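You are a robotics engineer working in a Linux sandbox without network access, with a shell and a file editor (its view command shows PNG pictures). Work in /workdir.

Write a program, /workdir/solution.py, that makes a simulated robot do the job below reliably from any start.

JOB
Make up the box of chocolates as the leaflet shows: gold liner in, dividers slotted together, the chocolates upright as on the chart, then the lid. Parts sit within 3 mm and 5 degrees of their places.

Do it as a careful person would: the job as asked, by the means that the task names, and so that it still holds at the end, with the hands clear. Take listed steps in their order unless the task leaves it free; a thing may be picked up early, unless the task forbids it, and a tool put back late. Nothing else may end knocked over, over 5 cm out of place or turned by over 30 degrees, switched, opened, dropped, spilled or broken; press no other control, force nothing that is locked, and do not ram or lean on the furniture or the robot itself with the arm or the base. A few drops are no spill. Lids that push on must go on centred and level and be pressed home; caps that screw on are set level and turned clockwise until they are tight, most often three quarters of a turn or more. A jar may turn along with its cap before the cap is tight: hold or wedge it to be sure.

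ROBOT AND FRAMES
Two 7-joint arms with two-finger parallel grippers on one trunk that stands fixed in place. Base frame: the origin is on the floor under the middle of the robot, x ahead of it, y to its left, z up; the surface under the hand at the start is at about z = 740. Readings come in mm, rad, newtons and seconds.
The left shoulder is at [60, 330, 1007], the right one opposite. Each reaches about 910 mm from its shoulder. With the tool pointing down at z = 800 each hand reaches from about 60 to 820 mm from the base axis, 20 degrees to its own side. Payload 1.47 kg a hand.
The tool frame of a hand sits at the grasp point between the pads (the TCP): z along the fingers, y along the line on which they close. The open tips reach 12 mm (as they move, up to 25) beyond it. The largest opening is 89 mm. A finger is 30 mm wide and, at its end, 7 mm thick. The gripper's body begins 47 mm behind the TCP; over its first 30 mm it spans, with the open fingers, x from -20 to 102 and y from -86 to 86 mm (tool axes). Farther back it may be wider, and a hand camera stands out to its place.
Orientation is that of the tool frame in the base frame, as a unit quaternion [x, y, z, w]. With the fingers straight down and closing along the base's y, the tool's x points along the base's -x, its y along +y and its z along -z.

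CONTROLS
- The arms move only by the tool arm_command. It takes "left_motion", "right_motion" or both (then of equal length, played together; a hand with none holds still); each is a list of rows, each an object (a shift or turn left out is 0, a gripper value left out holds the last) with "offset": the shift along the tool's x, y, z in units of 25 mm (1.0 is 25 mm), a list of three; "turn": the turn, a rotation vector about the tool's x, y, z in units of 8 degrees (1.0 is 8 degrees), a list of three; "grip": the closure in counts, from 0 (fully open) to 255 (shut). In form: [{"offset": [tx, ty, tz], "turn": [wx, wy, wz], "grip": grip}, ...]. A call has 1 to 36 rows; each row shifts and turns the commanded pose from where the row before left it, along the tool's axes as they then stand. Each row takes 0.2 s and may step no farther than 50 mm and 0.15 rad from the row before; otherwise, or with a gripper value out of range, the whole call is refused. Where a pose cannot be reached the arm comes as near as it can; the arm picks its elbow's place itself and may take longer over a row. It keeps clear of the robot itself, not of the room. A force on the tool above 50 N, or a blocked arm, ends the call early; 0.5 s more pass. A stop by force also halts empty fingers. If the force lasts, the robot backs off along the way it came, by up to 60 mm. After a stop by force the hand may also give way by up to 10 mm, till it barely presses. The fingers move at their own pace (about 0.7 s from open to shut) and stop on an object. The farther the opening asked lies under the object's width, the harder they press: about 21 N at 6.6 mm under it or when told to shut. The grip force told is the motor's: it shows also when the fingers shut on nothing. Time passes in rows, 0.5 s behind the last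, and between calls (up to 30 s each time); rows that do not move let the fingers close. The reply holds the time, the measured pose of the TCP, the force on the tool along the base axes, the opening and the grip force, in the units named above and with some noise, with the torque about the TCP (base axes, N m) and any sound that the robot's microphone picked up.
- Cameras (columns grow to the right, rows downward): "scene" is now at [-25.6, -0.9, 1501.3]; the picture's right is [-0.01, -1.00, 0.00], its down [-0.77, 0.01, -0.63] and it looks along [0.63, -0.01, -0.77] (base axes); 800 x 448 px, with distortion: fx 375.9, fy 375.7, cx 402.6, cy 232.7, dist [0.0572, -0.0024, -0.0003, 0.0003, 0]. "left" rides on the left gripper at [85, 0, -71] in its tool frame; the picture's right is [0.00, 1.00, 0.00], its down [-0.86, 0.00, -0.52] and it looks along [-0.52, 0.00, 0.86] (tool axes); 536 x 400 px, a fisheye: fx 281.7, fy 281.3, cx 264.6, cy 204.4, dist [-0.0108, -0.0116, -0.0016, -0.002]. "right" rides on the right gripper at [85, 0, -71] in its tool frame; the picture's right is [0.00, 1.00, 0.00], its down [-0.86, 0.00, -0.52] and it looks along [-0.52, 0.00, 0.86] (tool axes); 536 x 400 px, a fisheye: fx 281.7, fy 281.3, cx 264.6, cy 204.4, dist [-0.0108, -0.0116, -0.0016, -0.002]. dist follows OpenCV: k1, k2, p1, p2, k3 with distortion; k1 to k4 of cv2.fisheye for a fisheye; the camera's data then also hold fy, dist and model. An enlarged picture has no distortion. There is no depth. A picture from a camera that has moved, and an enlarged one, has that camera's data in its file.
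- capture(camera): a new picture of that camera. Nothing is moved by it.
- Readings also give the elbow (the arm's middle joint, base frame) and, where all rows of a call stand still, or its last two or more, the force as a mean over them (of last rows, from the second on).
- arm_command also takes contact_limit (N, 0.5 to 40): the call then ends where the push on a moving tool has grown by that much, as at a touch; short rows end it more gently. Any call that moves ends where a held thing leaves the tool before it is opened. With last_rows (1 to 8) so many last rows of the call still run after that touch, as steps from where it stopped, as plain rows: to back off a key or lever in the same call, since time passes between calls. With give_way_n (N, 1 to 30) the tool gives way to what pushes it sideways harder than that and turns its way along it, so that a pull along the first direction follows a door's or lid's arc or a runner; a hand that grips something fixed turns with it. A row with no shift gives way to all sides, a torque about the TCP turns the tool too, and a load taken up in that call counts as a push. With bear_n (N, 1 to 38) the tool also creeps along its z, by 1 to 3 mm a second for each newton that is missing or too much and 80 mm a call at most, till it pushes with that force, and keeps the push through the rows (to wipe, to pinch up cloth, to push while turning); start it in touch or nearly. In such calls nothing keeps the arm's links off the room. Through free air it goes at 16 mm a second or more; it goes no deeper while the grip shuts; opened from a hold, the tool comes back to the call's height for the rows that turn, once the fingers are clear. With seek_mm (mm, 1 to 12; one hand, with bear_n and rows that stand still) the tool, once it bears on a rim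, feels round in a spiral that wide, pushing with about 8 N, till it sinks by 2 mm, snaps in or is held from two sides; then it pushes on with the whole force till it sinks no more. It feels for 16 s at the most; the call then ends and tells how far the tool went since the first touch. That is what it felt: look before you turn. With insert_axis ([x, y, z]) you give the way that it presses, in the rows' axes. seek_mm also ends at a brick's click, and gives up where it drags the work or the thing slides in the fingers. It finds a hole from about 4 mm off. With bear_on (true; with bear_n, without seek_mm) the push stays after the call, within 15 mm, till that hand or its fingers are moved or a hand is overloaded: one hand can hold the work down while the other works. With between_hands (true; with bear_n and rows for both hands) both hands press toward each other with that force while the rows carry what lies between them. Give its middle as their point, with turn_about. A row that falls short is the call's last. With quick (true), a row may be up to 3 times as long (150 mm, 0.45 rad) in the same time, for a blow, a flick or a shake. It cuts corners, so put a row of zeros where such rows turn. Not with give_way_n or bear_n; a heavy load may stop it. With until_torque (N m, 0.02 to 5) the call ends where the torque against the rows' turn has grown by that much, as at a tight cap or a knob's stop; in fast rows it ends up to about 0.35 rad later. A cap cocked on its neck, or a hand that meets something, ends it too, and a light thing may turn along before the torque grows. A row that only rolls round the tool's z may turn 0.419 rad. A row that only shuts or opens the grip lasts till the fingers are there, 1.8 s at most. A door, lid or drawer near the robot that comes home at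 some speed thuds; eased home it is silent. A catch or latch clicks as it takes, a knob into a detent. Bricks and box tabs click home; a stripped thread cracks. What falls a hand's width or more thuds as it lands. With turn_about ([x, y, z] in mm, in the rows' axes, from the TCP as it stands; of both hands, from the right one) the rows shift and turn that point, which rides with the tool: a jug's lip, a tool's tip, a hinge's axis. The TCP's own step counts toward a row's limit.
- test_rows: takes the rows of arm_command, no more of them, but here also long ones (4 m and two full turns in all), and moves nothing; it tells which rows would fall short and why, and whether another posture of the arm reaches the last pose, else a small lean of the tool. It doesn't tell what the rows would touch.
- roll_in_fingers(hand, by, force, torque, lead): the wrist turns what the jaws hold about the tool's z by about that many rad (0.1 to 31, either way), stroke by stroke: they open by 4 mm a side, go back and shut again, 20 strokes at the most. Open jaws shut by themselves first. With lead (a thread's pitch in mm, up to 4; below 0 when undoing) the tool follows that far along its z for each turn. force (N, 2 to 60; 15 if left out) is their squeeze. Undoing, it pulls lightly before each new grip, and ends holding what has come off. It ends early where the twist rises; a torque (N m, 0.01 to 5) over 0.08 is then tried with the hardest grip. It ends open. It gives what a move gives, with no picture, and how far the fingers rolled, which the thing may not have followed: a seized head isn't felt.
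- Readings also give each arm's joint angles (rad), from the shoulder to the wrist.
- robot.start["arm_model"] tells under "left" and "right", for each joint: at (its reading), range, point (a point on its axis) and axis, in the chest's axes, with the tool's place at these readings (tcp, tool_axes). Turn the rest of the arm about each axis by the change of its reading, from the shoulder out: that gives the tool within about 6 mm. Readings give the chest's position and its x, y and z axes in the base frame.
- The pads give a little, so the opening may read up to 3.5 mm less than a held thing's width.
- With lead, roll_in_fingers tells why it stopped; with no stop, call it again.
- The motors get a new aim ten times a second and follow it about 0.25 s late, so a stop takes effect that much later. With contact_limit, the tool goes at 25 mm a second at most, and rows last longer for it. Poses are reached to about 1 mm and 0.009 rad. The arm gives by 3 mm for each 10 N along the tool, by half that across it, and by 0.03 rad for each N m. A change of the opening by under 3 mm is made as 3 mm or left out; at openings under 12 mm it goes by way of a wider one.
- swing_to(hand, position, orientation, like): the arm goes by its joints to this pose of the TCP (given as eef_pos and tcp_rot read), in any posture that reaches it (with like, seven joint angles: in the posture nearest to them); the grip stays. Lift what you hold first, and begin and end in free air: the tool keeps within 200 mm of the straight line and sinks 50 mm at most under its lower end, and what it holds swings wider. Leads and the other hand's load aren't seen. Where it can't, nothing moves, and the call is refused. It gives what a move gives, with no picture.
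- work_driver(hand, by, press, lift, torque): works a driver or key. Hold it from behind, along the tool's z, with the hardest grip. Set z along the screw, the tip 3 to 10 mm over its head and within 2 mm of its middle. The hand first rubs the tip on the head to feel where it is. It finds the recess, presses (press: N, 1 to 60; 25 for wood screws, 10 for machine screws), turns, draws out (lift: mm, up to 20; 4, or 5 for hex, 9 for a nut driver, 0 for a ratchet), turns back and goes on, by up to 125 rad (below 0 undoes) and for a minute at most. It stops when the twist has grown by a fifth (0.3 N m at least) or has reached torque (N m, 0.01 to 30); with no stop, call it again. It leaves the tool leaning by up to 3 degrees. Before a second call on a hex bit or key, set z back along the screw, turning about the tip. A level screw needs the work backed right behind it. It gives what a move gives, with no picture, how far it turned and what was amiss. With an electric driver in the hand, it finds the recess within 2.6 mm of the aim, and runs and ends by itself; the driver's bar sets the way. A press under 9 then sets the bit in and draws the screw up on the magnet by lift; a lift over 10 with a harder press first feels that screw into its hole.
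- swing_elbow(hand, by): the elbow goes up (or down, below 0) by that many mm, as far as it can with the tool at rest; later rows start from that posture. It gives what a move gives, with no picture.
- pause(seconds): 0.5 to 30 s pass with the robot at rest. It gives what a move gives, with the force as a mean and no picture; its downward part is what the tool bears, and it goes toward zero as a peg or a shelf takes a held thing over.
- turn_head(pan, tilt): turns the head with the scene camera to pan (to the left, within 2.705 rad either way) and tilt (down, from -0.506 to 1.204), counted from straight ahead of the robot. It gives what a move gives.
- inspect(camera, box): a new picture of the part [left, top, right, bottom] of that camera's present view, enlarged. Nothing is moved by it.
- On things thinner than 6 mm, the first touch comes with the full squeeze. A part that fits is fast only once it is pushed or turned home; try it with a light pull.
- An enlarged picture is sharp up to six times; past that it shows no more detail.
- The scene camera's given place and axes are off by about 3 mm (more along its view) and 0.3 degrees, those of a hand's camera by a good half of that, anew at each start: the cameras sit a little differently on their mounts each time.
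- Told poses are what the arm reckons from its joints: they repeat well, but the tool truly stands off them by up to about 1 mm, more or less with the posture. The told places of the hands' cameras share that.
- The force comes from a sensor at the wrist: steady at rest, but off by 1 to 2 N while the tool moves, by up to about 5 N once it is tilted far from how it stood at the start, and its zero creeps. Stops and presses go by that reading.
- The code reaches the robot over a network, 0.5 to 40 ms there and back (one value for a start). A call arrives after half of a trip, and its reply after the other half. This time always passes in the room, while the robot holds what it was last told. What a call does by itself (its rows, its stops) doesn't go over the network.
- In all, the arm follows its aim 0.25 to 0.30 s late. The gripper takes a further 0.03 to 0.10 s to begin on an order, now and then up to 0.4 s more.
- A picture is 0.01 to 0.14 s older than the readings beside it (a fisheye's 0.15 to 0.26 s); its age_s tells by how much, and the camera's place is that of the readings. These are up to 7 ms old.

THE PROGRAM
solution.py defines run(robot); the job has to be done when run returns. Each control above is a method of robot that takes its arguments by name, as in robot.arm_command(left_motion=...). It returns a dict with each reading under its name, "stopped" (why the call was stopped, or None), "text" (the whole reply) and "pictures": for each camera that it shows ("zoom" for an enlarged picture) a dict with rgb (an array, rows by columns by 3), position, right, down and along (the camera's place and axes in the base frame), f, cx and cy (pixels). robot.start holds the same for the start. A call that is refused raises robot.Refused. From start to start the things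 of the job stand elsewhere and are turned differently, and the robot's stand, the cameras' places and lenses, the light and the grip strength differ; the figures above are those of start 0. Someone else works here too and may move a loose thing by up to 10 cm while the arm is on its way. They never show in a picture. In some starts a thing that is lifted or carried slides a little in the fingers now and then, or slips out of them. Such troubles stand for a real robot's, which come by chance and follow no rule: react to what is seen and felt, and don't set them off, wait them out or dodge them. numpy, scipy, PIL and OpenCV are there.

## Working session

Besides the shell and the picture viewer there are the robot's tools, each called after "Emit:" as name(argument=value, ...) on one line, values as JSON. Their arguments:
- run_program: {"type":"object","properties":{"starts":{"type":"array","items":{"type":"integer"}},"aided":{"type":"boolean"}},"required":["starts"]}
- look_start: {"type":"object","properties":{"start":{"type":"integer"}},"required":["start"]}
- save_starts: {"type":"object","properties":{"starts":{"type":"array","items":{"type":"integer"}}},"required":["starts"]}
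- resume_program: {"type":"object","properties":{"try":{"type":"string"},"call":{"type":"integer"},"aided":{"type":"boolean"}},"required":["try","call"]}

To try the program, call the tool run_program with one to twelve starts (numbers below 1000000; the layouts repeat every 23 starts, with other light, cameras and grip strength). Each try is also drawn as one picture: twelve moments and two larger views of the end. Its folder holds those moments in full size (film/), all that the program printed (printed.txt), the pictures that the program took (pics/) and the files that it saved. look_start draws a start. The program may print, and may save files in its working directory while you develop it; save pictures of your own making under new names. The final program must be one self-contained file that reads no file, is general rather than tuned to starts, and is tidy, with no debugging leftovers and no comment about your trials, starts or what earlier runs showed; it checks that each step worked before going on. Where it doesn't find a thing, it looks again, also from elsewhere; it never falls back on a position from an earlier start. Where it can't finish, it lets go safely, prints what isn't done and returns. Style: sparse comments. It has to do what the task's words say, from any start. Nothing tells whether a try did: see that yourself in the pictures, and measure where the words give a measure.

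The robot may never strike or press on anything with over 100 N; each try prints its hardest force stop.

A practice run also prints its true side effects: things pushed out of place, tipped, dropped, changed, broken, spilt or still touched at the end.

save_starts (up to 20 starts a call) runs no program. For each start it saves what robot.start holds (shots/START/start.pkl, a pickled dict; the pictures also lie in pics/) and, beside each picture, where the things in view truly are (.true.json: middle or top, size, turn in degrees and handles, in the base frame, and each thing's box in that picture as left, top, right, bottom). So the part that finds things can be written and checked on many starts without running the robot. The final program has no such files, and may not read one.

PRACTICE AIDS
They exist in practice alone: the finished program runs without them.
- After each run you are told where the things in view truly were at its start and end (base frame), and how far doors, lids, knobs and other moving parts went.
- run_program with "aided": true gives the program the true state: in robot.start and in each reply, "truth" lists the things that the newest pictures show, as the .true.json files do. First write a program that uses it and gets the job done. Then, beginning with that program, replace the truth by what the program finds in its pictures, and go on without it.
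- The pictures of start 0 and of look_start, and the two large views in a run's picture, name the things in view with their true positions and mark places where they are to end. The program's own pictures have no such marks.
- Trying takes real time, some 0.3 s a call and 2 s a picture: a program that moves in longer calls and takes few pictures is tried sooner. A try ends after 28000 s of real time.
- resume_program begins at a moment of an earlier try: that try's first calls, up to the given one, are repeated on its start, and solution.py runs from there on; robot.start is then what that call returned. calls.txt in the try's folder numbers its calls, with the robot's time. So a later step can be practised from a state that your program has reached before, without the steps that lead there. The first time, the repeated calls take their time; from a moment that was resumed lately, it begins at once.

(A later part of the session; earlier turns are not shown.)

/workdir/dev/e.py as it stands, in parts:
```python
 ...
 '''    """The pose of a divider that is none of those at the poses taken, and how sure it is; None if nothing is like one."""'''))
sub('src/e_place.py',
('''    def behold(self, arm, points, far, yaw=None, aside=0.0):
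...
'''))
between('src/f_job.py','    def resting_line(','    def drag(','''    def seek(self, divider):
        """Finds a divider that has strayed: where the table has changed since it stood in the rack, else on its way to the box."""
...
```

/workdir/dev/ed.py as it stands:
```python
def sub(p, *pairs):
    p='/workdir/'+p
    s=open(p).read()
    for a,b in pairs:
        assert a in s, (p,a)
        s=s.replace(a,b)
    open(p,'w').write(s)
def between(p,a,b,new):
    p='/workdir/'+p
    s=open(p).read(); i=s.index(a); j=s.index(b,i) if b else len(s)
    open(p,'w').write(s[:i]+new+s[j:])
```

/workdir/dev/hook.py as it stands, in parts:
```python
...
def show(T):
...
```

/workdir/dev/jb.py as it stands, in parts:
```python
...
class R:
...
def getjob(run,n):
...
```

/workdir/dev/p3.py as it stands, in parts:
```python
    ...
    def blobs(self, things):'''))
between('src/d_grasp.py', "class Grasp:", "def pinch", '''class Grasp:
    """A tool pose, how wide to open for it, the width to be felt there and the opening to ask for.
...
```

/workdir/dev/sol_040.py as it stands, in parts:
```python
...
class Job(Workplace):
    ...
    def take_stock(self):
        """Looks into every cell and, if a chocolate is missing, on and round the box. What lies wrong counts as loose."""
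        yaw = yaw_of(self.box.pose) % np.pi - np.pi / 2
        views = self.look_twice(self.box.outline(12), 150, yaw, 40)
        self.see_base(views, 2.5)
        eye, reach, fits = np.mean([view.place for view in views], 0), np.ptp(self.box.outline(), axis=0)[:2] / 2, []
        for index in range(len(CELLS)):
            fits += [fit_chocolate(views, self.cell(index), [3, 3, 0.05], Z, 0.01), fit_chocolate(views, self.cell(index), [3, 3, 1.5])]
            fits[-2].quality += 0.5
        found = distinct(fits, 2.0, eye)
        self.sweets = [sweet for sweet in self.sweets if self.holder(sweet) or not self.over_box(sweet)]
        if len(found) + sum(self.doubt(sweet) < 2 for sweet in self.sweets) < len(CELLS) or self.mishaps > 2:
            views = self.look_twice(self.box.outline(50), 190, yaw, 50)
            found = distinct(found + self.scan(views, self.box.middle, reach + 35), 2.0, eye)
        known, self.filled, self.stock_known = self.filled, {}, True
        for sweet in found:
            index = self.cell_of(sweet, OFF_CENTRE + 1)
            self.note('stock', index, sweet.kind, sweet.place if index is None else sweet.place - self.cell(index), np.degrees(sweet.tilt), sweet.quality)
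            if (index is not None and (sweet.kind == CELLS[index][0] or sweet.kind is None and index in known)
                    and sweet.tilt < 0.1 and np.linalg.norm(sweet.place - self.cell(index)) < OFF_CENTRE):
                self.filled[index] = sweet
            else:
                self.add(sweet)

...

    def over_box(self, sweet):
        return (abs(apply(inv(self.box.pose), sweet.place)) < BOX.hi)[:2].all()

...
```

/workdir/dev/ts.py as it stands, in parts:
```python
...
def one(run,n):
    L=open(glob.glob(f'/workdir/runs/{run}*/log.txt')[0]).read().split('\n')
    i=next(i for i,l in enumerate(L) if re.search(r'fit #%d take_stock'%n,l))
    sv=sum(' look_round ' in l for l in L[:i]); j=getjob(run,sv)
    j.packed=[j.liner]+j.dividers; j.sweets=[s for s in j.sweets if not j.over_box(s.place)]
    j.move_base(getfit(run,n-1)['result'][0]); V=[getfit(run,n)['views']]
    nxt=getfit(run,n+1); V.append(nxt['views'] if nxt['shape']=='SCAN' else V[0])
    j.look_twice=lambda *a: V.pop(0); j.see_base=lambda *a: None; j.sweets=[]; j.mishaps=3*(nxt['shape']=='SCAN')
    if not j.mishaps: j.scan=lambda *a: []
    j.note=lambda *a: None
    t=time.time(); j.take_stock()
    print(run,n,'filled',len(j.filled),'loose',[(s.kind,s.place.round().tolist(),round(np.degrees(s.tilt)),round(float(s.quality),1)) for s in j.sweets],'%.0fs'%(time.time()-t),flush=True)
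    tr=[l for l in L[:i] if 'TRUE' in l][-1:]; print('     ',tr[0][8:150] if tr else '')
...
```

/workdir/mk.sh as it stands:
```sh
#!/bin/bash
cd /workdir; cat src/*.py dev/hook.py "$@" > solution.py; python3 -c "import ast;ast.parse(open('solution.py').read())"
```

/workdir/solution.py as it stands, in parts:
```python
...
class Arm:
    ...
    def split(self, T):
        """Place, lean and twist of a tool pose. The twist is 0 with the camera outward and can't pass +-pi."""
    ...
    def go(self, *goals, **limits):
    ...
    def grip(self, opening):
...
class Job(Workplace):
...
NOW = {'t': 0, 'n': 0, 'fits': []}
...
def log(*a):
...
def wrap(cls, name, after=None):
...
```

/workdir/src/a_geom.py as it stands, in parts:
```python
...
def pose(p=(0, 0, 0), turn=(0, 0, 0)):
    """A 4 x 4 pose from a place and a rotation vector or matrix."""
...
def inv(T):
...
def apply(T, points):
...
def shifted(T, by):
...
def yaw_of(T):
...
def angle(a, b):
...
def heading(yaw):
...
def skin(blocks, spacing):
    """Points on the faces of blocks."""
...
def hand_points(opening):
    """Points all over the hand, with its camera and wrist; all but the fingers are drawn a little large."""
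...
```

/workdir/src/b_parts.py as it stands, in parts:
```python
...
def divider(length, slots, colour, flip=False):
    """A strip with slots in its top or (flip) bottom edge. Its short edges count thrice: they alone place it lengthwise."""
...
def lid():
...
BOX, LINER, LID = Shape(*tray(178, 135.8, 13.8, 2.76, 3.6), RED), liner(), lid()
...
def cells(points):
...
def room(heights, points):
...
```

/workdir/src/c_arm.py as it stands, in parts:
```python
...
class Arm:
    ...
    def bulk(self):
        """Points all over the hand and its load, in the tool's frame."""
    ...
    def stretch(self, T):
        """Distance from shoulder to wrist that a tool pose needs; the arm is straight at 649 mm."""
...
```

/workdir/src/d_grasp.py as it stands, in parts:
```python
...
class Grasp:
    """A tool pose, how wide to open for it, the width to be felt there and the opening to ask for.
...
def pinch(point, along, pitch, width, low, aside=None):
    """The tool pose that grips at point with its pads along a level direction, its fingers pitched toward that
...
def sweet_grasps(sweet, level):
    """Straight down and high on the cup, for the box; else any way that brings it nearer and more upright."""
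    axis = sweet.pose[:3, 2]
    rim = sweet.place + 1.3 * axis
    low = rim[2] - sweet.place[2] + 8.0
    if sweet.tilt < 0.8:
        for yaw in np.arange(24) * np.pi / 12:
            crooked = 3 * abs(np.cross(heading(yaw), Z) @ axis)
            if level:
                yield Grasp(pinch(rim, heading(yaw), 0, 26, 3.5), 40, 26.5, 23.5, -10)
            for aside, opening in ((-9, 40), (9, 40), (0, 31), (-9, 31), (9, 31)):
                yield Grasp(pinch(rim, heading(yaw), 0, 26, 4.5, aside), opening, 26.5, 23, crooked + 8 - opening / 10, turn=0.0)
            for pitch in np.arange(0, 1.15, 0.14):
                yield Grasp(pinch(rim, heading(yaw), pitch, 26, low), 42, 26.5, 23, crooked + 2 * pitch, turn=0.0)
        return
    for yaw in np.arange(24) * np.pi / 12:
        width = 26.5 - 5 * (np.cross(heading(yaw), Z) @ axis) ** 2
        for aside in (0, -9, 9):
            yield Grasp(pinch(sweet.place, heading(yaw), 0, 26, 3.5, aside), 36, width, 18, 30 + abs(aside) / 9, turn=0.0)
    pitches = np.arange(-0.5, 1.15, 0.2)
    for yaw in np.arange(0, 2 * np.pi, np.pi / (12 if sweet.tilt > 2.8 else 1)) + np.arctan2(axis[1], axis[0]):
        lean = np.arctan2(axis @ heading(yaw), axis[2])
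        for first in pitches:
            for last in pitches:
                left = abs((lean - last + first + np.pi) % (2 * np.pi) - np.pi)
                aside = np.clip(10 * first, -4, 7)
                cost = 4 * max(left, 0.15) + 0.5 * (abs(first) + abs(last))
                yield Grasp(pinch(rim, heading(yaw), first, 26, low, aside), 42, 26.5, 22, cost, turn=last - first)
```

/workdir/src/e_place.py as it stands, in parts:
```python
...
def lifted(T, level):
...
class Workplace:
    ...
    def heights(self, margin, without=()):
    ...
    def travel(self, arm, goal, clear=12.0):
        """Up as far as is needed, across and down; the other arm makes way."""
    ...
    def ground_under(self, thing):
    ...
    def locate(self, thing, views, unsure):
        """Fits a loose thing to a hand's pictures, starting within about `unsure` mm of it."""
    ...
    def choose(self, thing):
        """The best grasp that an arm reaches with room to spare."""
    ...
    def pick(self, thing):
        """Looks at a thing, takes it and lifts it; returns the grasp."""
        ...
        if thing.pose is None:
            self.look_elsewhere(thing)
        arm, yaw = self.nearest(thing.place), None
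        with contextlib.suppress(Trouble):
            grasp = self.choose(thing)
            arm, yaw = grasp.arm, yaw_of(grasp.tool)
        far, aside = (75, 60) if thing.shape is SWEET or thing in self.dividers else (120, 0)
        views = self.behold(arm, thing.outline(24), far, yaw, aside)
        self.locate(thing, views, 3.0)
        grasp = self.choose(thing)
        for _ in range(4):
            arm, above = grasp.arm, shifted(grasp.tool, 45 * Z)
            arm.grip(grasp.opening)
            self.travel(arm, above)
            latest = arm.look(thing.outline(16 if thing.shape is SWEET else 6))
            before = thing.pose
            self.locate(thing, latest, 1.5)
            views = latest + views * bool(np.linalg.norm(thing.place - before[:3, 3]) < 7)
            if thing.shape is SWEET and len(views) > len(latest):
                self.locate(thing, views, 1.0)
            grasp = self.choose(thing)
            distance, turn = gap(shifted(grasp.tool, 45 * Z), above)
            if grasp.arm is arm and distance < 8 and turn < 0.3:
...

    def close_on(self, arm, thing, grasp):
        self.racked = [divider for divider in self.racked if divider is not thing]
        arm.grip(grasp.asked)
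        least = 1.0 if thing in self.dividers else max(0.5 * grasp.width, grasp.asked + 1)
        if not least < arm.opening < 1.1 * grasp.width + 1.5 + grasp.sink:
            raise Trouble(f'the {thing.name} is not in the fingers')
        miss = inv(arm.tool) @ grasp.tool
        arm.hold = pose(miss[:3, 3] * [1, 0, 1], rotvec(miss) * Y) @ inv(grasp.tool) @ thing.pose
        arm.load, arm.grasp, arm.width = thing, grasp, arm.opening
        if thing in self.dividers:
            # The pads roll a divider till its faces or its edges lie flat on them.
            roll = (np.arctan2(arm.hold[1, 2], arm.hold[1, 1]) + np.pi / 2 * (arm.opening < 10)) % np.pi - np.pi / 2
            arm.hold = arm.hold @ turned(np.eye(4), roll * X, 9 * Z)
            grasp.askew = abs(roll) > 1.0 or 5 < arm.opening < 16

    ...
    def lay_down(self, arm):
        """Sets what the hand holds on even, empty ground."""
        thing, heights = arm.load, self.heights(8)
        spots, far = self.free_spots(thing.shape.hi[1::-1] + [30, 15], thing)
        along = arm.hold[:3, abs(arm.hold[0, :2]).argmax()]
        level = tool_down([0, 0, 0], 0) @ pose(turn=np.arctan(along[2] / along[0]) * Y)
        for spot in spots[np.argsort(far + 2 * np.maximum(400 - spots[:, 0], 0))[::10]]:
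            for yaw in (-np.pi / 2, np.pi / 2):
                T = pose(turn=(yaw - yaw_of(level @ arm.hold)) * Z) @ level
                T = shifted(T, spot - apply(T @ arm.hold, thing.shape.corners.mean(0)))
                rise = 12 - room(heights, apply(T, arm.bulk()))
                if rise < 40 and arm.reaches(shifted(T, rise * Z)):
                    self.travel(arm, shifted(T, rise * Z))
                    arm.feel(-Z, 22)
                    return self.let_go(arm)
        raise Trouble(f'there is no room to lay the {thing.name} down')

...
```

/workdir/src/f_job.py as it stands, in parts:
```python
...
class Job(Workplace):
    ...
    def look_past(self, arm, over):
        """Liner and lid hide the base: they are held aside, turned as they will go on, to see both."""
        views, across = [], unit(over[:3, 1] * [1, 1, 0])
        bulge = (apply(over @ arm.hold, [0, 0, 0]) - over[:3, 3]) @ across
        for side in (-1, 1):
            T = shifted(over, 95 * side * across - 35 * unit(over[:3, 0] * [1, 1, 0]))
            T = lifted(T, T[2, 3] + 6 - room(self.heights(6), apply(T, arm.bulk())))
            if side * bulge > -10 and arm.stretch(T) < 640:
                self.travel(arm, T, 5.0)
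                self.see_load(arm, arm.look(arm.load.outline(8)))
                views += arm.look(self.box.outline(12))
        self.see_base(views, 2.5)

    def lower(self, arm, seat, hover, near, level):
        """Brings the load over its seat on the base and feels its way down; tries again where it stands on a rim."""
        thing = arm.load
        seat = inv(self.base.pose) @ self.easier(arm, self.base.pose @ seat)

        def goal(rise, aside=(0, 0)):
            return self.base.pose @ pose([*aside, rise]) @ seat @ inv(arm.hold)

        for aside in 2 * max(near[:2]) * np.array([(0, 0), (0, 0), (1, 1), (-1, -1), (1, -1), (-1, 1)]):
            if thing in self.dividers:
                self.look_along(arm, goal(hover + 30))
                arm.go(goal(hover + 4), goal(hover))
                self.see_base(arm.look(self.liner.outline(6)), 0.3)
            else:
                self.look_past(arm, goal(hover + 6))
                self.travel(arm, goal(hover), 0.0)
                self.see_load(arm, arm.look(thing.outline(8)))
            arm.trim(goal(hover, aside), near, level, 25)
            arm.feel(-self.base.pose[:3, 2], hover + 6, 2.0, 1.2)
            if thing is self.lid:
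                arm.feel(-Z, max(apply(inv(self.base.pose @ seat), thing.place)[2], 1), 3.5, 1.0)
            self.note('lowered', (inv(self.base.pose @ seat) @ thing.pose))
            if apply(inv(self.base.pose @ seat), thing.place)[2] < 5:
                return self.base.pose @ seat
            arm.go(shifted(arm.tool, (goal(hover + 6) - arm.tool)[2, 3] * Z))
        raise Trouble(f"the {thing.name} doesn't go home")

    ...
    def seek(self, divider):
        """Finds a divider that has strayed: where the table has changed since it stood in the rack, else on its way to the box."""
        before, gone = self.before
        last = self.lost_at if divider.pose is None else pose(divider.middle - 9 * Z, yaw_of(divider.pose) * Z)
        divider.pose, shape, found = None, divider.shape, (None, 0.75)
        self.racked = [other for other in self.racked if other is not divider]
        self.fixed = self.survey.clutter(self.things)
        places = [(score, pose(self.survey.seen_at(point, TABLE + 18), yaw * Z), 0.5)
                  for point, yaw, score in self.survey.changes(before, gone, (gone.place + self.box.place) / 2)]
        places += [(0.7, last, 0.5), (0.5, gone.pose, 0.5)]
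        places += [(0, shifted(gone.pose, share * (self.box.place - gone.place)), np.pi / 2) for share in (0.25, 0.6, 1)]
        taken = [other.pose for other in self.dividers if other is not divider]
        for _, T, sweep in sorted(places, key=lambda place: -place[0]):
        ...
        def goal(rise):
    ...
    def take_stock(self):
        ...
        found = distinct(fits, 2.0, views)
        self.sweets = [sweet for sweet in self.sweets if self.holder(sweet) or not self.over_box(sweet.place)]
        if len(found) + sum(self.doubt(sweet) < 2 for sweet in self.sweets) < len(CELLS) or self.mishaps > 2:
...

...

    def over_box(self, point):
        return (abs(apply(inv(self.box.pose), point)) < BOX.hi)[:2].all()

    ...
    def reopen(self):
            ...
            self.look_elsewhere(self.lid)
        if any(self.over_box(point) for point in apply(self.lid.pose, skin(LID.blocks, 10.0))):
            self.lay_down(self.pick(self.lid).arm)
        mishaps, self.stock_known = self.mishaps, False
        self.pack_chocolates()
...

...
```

View /workdir/dev/m1.png

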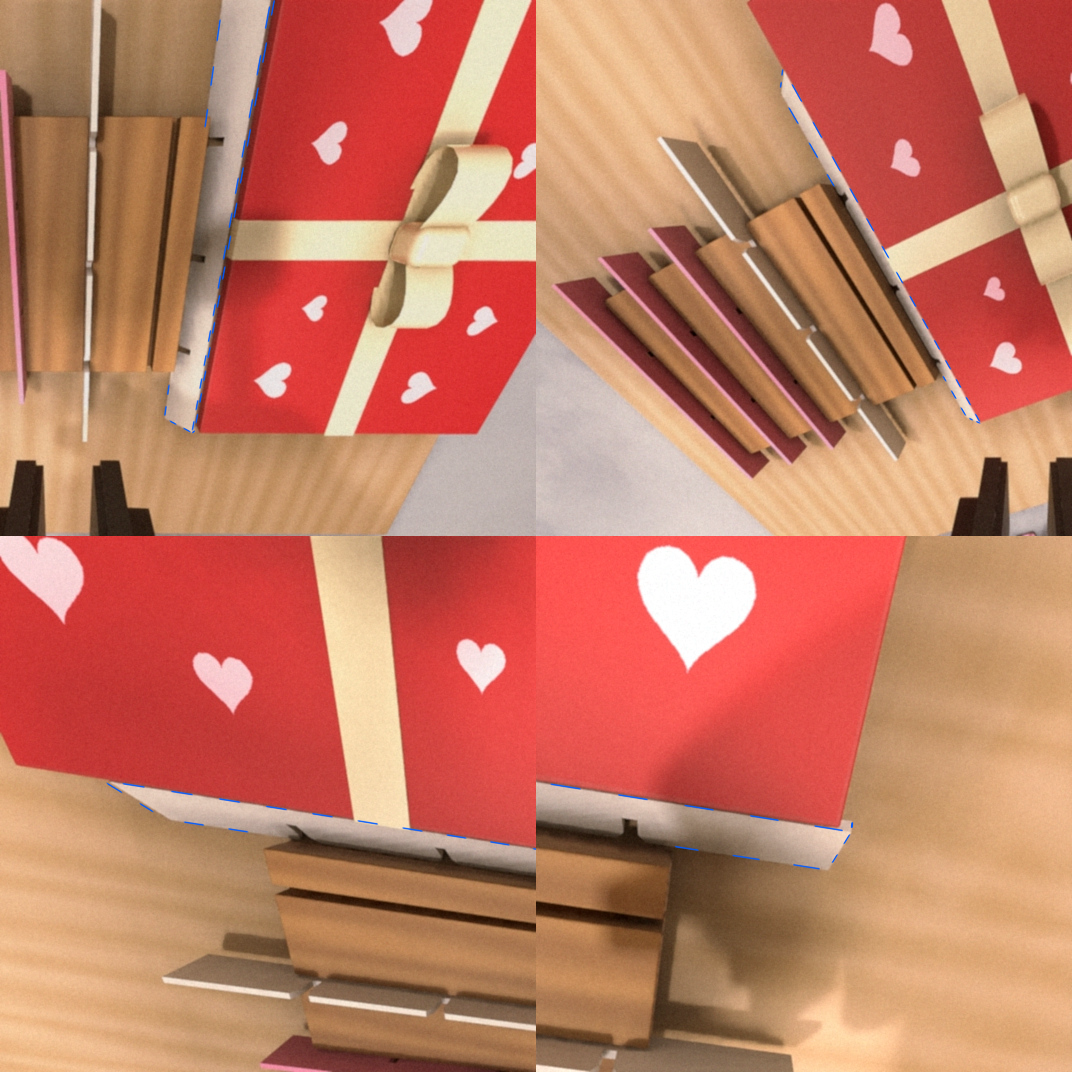

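```bash
cd /workdir; for r in 040_start124 049_start147 050_start155; do grep -A8 "pack_chocolate chocolate \[ *89" runs/$r/log.txt 2>/dev/null| grep -v "stop\|elbow\|REACH" | cut -c1-150| head -9; done; ls -d runs/*_start{9,32,55,101,124,147} 2>/dev/null; grep -m1 -A12 "pack_chocolate chocolate \[ *89" runs/051_start170/log.txt | grep -v "stop\|elbow\|REACH" | cut -c1-150; grep -n "TROUBLE\|DROP" runs/051_start170/log.txt | head -12 | cut -c1-100
```

```text
  711 pack_chocolate chocolate [895.78 -81.16 760.97]
  720    fit #147 locate gold foil [894.87 -77.87 754.84] [-0.91  3.29 -6.13] tilt 3 q 4.02
  720    fit #148 locate gold foil [894.29 -79.65 758.51] [-0.09 -0.03  0.02] tilt 3 q 3.93
  724    fit #149 locate gold foil [895.19 -79.65 755.08] [ 0.9   0.01 -3.42] tilt 15 q 4.74
  724    fit #150 locate gold foil [894.98 -79.54 758.48] [-0.11  0.12 -0.  ] tilt 18 q 4.68
  724    fit #151 locate gold foil [894.51 -79.43 757.55] [-0.47  0.11 -0.93] tilt 3 q 4.24
  724    fit #152 locate gold foil [894.4  -79.56 758.48] [0.02 0.32 0.  ] tilt 3 q 4.21
  733   picked right w 26.7 N 7.0 split [ 0.22 -0.81  0.   -0.03] stretch 639 turn 0.0
  733 set_aside
runs/012_start32
runs/014_start55
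runs/022_start101
runs/024_start101
runs/039_start124
runs/040_start124
runs/041_start147
runs/049_start147
  913 pack_chocolate chocolate [896.64 -80.41 760.47]
  926    fit #162 locate gold foil [894.82 -78.67 756.73] [-1.82  1.75 -3.74] tilt 4 q 4.07
  926    fit #163 locate gold foil [894.86 -79.78 758.42] [ 0.27 -0.27 -0.02] tilt 5 q 4.07
  926   TROUBLE no hand can take the chocolate
  937 look_round 2 box [451.57   0.8  740.15] [-0.18 -0.33 89.65] board [745.73 -20.08 739.95] [ 0.   -0.   -0.01]
  937   TRUE ('dark choc', [845, 373, 758], 126.0, 0) ('dark choc', [410, 64, 756], 172.0, 0)
  937 take_stock
  949    fit #164 see_base LINER [-0.35  0.06  0.13] [-0.09  0.01 -0.04] q 0.98
  949    fit #165 take_stock raspberry [407.55 -63.98 756.17] [-1.45 -1.76  0.01] tilt 0 q 4.06
110:  402   TROUBLE the chocolate is not in the fingers
217:  674 DROP chocolate raspberry at row 10 of 13 pack_chocolate
218:  678   TROUBLE the chocolate slipped in the fingers
270:  787 DROP chocolate dark at row 16 of 19 pack_chocolate
271:  792   TROUBLE the chocolate slipped in the fingers
321:  888 DROP chocolate dark at row 5 of 6 pack_chocolate
322:  891   TROUBLE the chocolate slipped in the fingers
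343:  926   TROUBLE no hand can take the chocolate
378:  995 DROP chocolate dark at row 8 of 10 pack_chocolate
379:  998   TROUBLE the chocolate slipped in the fingers
479: 1242   TROUBLE no hand can take the chocolate
508: 1326   TROUBLE no hand can take the chocolate
```

View /workdir/runs/051_start170/film/11_2327s.png

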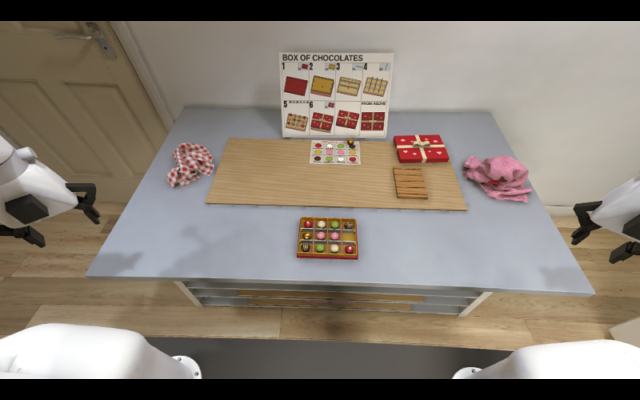

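```bash
cd /workdir/dev; cat > t12.py <<'E'
from jb import *
for run,n in (('051_start170',6),('040_start124',1),('049_start147',1)):
    j=getjob(run,n); s=min(j.sweets,key=lambda s:np.linalg.norm(s.place-[895,-80,760]))
    print(run,s.place,'lid',show(j.lid.pose),'ground',j.ground_under(s).min(),j.ground_under(s).max())
    s.pose=S.pose([894.86,-79.78,758.42]); a=j.arms[1]
    tight=j.heights(2,[s]); out=[]
    for g in S.sweet_grasps(s,False):
        st=max(a.stretch(g.tool),a.stretch(S.shifted(g.tool,45*S.Z)))
        if st<650:
            P=S.apply(g.tool,S.hand_points(42)); c=P[:,2]-tight[S.cells(P)]; 
            out.append((round(st),round(np.degrees(S.yaw_of(g.tool))),round(S.angle(g.tool[:3,2],-S.Z),2),round(c.min(),1),P[c.argmin()].round().tolist()))
    for o in sorted(out,key=lambda o:-o[3])[:5]: print('  ',o)
E
python3 t12.py; grep -n "def furnish" -A16 ../src/b_table.py; grep -n "def clutter" -A22 ../src/b_table.py
```

```text
051_start170 [897.03 -80.38 760.32] lid [ 864.32 -345.15  747.73] [-0.01 -0.07 93.24] ground 747.9392880301457 749.9981955295661
   (644, 0, np.float64(0.84), np.float64(0.4), [893.0, -52.0, 750.0])
   (639, 15, np.float64(0.84), np.float64(0.4), [886.0, -53.0, 750.0])
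   (643, 30, np.float64(0.84), np.float64(0.4), [879.0, -56.0, 750.0])
   (635, 0, np.float64(0.98), np.float64(0.2), [895.0, -52.0, 750.0])
   (632, 15, np.float64(0.98), np.float64(0.2), [887.0, -53.0, 750.0])
040_start124 [895.93 -81.28 760.71] lid [ 863.53 -346.42  748.  ] [-0.25 -0.21 93.31] ground 747.9821479067905 749.9981977390125
   (644, 0, np.float64(0.84), np.float64(0.4), [893.0, -52.0, 750.0])
   (639, 15, np.float64(0.84), np.float64(0.4), [886.0, -53.0, 750.0])
   (643, 30, np.float64(0.84), np.float64(0.4), [879.0, -56.0, 750.0])
   (635, 0, np.float64(0.98), np.float64(0.2), [895.0, -52.0, 750.0])
   (632, 15, np.float64(0.98), np.float64(0.2), [887.0, -53.0, 750.0])
049_start147 [896.41 -80.72 760.42] lid [ 863.51 -345.54  747.86] [-0.02 -0.03 93.24] ground 747.8839670177549 749.998193488922
   (644, 0, np.float64(0.84), np.float64(0.4), [893.0, -52.0, 750.0])
   (639, 15, np.float64(0.84), np.float64(0.4), [886.0, -53.0, 750.0])
   (643, 30, np.float64(0.84), np.float64(0.4), [879.0, -56.0, 750.0])
   (635, 0, np.float64(0.98), np.float64(0.2), [895.0, -52.0, 750.0])
   (632, 15, np.float64(0.98), np.float64(0.2), [887.0, -53.0, 750.0])
87:    def furnish(self, board):
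88-        """Adds the board, the chart on it and the leaflet that leans behind it."""
89-        self.board, self.leaflet = Thing(BOARD, board), Thing(LEAFLET, board @ pose(184 * X, 0.58 * Y))
90-        self.ground = np.maximum(self.board.top(), TABLE)
91-        paper = self.grey * ndimage.binary_erosion(self.covered([self.board]), iterations=4)
92-        point, yaw, score = match(paper, oblong(*(CHART.hi - CHART.lo)[:2], 10), 128, np.radians(np.arange(0, 180, 3)))
93-        if score > 0.3:
94-            self.ground = np.maximum(self.ground, Thing(CHART, pose(self.seen_at(point, TABLE + 10), yaw * Z)).top())
95-        self.open &= ~self.covered([Thing(LEAFLET, self.leaflet.pose @ pose(35 * Z))])
96-
97-    def clutter(self, things):
98-        """A map of heights for all that is neither bare table nor one of the things."""
99-        other = (smooth(self.grey, 2) < 0.5) & ~self.covered([self.board, self.leaflet], 8) & ~self.covered(things, 8)
100-        other = ndimage.grey_opening(ndimage.grey_closing(other | ~self.open & ~self.covered([self.leaflet]), 9), 5)
101-        depth = CELL * ndimage.distance_transform_edt(other)
102-        return np.maximum.reduce([self.ground, self.leaflet.top(), other * (TABLE + np.minimum(10 + 1.5 * depth, 45))])
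103-
97:    def clutter(self, things):
98-        """A map of heights for all that is neither bare table nor one of the things."""
99-        other = (smooth(self.grey, 2) < 0.5) & ~self.covered([self.board, self.leaflet], 8) & ~self.covered(things, 8)
100-        other = ndimage.grey_opening(ndimage.grey_closing(other | ~self.open & ~self.covered([self.leaflet]), 9), 5)
101-        depth = CELL * ndimage.distance_transform_edt(other)
102-        return np.maximum.reduce([self.ground, self.leaflet.top(), other * (TABLE + np.minimum(10 + 1.5 * depth, 45))])
103-
104-    def rests(self, shape, point, yaw, ground):
105-        """The poses in which a flat-bottomed thing may lie there; over an edge it may tip or not."""
106-        spots = np.stack(np.meshgrid(*[np.linspace(shape.lo[i], shape.hi[i], 25) for i in (0, 1)], 0), -1).reshape(-1, 3)
107-        ground, planes = ground[cells(apply(pose(point, yaw * Z), spots))], []
108-        for weight in (0 * X, 25 * X, -25 * X, 25 * Y, -25 * Y):
109-            plane = optimize.linprog(weight + Z, -(spots + Z), -ground, bounds=(None, None)).x
110-            if all(abs(plane - other)[:2].max() > 0.02 for other in planes):
111-                planes.append(plane)
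112-        return [pose([*point[:2], c], yaw * Z) @ pose(turn=[b, -a, 0]) for a, b, c in planes]
113-
114-    def find(self, shape, beside=(), over=()):
115-        """The pose of the box, the liner or the lid, which may lie over other things; None if it doesn't show."""
116-        if shape is LINER:
117-            image = band(self.yellow, 0.6, 2, 0.12) * band(self.red, 0.08, 0.55)
118-        else:
119-            image = band(self.red, 0.72, 2, 0.2)
```

```bash
cd /workdir; grep -n "def changes" -A22 src/b_table.py; grep -h "see_load \(LID\|LINER\|BOX\)" runs/0{39,40,41,49,50,51}_*/log.txt | sed 's/[][]/ /g' | awk '{z=$8<0?-$8:$8; a=$9<0?-$9:$9; b=$10<0?-$10:$10; if (z>2.5 || a>2.5 || b>2.5) print $5,$6,$7,$8,"rot",$9,$10,$11}' | head -30;  grep -h "see_load \(LID\|LINER\|BOX\)" runs/0{39,40,41,49,50,51}_*/log.txt | wc -l
```

```text
145:    def changes(self, before, gone, near):
146-        """Places, yaws and scores of straight edges that are new since a divider was taken from its place."""
147-        def edges(image):
148-            return np.linalg.norm(np.gradient(smooth(image, 1.5), axis=(0, 1)), axis=(0, -1))
149-
150-        def line(x, y):
151-            return np.exp(-y * y / 8) * np.where(abs(x) < half, 1.0, -1.0 * (abs(x) < half + 12))
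152-
153-        now, half = np.log(self.rgb + 12), gone.shape.hi[0]
154-        change = np.minimum(edges(now), edges(now - np.log(before.rgb + 12)))
155-        change = change / (change + 0.06) * self.open * ~self.covered([gone], 4) * (np.linalg.norm(MAP - near, axis=-1) < 330)
156-        for _ in range(3):
157-            point, yaw, score = match(change, line, 100, np.radians(np.arange(0, 180, 2)))
158-            yield point, yaw, score
159-            change *= ~self.covered([Thing(Shape([((-half, -22, 0), (half, 22, 1))]), pose(point, yaw * Z))])
160-
161-    def blobs(self, things):
162-        """Places where a patch of a chocolate's colour and size has a dark cup on its near side."""
163-        coarse = np.uint8(np.clip(self.light[::2, ::2] * 70 + 128, 0, 255))
164-        light = self.light - (cv2.medianBlur(coarse, 15).repeat(2, 0).repeat(2, 1) - 128.0) / 70
165-        dark = np.clip(-2 * light - 0.4, 0, 1) * band(self.red, -0.1, 0.6, 0.2)
166-        cup = smooth(dark, 3)[cells(MAP + 17 * unit((self.eye - MAP) * [1, 1, 0]))]
167-        cup *= self.open & ~self.covered(things, 1)
LINER -2.65 -0.49 -1.06 rot -0.76 -14.3 0.03
LINER 2.1 -0.09 -5.16 rot 0.3 0.84 0.12
LINER 1.38 -0.31 1.85 rot -0.54 4.98 0.16
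LID -0.56 -0.13 3.1 rot 0.41 -0.34 -0.04
BOX 0.11 -0.22 -0.25 rot -2.88 -0.05 -0.07
LID -1.27 0.13 4.66 rot -0.3 0.47 -0.05
LID -1.33 -0.15 3.24 rot 0.34 0.19 0.24
LID -0.3 -0. 2.52 rot -0.26 -0.09 -0.26
LINER -3.2 -0.16 -1.13 rot -0.83 -14.93 -0.11
LINER 0.3 -0.36 -0.47 rot -2.82 0.1 -0.09
LINER 2.44 -0.18 2.71 rot 0.61 13.2 0.29
BOX -0.09 -0.26 0.6 rot -2.7 -0.02 -0.05
BOX 0.33 -0. 6.07 rot -2.02 0.02 0.13
BOX 0.02 -0.14 0.53 rot 3.95 -0.2 0.04
BOX 0.35 0.08 2.51 rot 0.96 -0.04 0.16
BOX 0.38 -0.18 0.47 rot -2.89 -0.15 -0.25
BOX -0.02 -0.1 0.41 rot 3.27 -0.05 0.01
BOX -0.09 -0.06 2.97 rot 0.91 -0. -0.18
LINER 0.09 -0.23 3. rot -1.62 0.11 -0.13
BOX 0.27 -0.23 5.94 rot -1.56 -0.11 -0.05
LID -0.09 0.02 5.17 rot -0.28 0.05 -0.22
BOX -0.02 0.05 0.34 rot 3.66 -0.01 0.11
LID -0.27 0.18 11.07 rot -2.62 -0.18 -0.07
424
```

```bash
cd /workdir/dev; python3 - <<'E'
from ed import *
sub('src/d_grasp.py',
("""                yield Grasp(pinch(rim, heading(yaw), pitch, 26, low), 42, 26.5, 23, crooked + 2 * pitch, turn=0.0)
""","""                for rise in (0, 2):
                    yield Grasp(pinch(rim + rise * Z, heading(yaw), pitch, 26, low), 42, 26.5, 23, crooked + 2 * pitch + rise, turn=0.0)
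"""),
("""                yield Grasp(pinch(rim, heading(yaw), first, 26, low, aside), 42, 26.5, 22, cost, turn=last - first)
""","""                for rise in (0, 2):
                    yield Grasp(pinch(rim + rise * Z, heading(yaw), first, 26, low, aside), 42, 26.5, 22, cost + rise, turn=last - first)
"""))
sub('src/e_place.py',
("""        self.locate(thing, views, 3.0)
        grasp = self.choose(thing)
""","""        self.locate(thing, views, 3.0)
        try:
            grasp = self.choose(thing)
        except Trouble:
            self.move_lid_from(thing)
            raise
"""),
("""    def close_on(self, arm, thing, grasp):""","""    def move_lid_from(self, thing):
        \"\"\"Takes the lid away if it lies on a thing or close beside it.\"\"\"
        if thing is not self.lid and self.lid.pose is not None:
            points = apply(inv(self.lid.pose) @ thing.pose, skin(thing.shape.blocks, 10.0))
            if (abs(points) < LID.hi + 25)[:, :2].all(1).any():
                self.lay_down(self.pick(self.lid).arm)

    def close_on(self, arm, thing, grasp):"""))
sub('src/f_job.py',
("""            T = lifted(T, T[2, 3] + 6 - room(self.heights(6), apply(T, arm.bulk())))
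            if side * bulge > -10 and arm.stretch(T) < 640:
                self.travel(arm, T, 5.0)
""","""            T = lifted(T, T[2, 3] + 13 - room(self.heights(6), apply(T, arm.bulk())))
            if side * bulge > -10 and arm.stretch(T) < 640:
                self.travel(arm, T, 18.0)
"""),
("self.travel(arm, goal(hover), 0.0)","self.travel(arm, goal(hover), 18.0)"),
("""        last = self.lost_at if divider.pose is None else pose(divider.middle - 9 * Z, yaw_of(divider.pose) * Z)
""","""        last = (0.7, self.lost_at) if divider.pose is None else (1.0, pose(divider.middle - 9 * Z, yaw_of(divider.pose) * Z))
"""),
("[(0.7, last, 0.5), (0.5","[(*last, 0.5), (0.5"),
("""        if any(self.over_box(point) for point in apply(self.lid.pose, skin(LID.blocks, 10.0))):
            self.lay_down(self.pick(self.lid).arm)
""","""        self.move_lid_from(self.box)
"""))
sub('src/f_job.py',("""    def over_box(self, point):
        return (abs(apply(inv(self.box.pose), point)) < BOX.hi)[:2].all()""","""    def over_box(self, sweet):
        return (abs(apply(inv(self.box.pose), sweet.place)) < BOX.hi)[:2].all()"""),
("self.over_box(sweet.place)","self.over_box(sweet)"))
E
sed -i 's/j.over_box(s.place)/j.over_box(s)/' ts.py; cd ..; grep -n "^def match" -A16 src/b_table.py; grep -n "   stop\|TROUBLE" runs/051_start167/log.txt | head -3; grep -n "" runs/051_start167/calls.txt | sed -n '130,140p' | cut -c1-150; for s in 166 168 169 171 172 173 174 175 176; do echo "$s: $(grep TROUBLE runs/051_start$s/log.txt | grep -v slipped | cut -c1-70 | tr -s ' ' | tr '\n' ';')"; done
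```

```text
9:def match(image, pattern, reach, yaws):
10-    """Where and at what yaw a pattern (a function of its own x and y) lies best on a map."""
11-    image = cv2.resize(np.float32(image), None, fx=0.5, fy=0.5, interpolation=cv2.INTER_AREA)
12-    u, v = np.mgrid[-reach:reach + 1:4, -reach:reach + 1:4]
13-    best = (-np.inf,)
14-    for yaw in yaws:
15-        kernel = np.float32(pattern(u * np.cos(yaw) + v * np.sin(yaw), v * np.cos(yaw) - u * np.sin(yaw)))
16-        response = cv2.filter2D(image, -1, kernel / np.maximum(kernel, 0).sum(), borderType=cv2.BORDER_CONSTANT)
17-        i, j = np.unravel_index(response.argmax(), response.shape)
18-        best = max(best, (response[i, j], i, j, yaw))
19-    return MAP[2 * best[1], 2 * best[2]] + [1, 1, 0], best[3], best[0]
20-
21-
22-def oblong(length, width, border):
23-    def pattern(x, y):
24-        beyond = np.maximum(abs(x) - length / 2, abs(y) - width / 2)
25-        return np.where(beyond < 0, 1.0, -1.5 * (beyond < border))
7:   65    stop left stopped in row 8 (left hand): the force on the tool changed by as much as was asked; the commanded pose now li [501.1 -23.2 770.6] F [-0.2 -0.5  0.2] w 3.1
11:   82   TROUBLE the liner is not in the fingers
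22:  128    stop left stopped in row 12 (left hand): the force on the tool changed by as much as was asked; the commanded pose now l [ 434.2 -108.1  782.1] F [-0.2  0.1  0.3] w 2.0
130:130 196.9 s arm_command
131:131 196.9 s inspect
132:132 199.1 s arm_command
133:133 199.2 s inspect
134:134 206.3 s arm_command
135:135 206.4 s inspect
136:136 206.4 s inspect
137:137 207.7 s arm_command
138:138 208.6 s arm_command
139:139 209.8 s arm_command
140:140 210.7 s arm_command
166:  777 TROUBLE no hand can take the chocolate;
168:  385 TROUBLE a chocolate is not where it was;
169:  913 TROUBLE a chocolate is not where it was;
171:  1315 TROUBLE a chocolate is not where it was;
172: 
173:  286 TROUBLE the long divider was askew in the fingers;
174: 
175:  485 TROUBLE the chocolate is not in the fingers;
176:  895 TROUBLE there is no cell for a chocolate;
```

```bash
cd /workdir; sed -i 's/thing.shape.hi\[1::-1\] + \[30, 15\]/thing.shape.hi[1::-1] + 28/' src/e_place.py; cat > dev/e28.py <<'E'

START = int(os.getcwd().split('start')[-1].split('_')[0])
NOW["limit"] = 40
TODO = [1] if START in (189, 190, 191) else []
_pick = Job.pick
def pick(self, thing):
    g = _pick(self, thing)
    if thing is self.dividers[0] and TODO:
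        TODO.pop(); arm = g.arm
        arm.go(shifted(arm.tool, {189: 17, 190: 20, 191: 14}[START] * X - 6 * Z))
        log('DROP divider'); arm.grip(16)
    return g
Job.pick = pick
wrap(Job, 'move_lid_from')
E
./mk.sh dev/e28.py && grep -c "TODO\|move_lid_from\|::-1\] + 28" solution.py
```

```text
8
```

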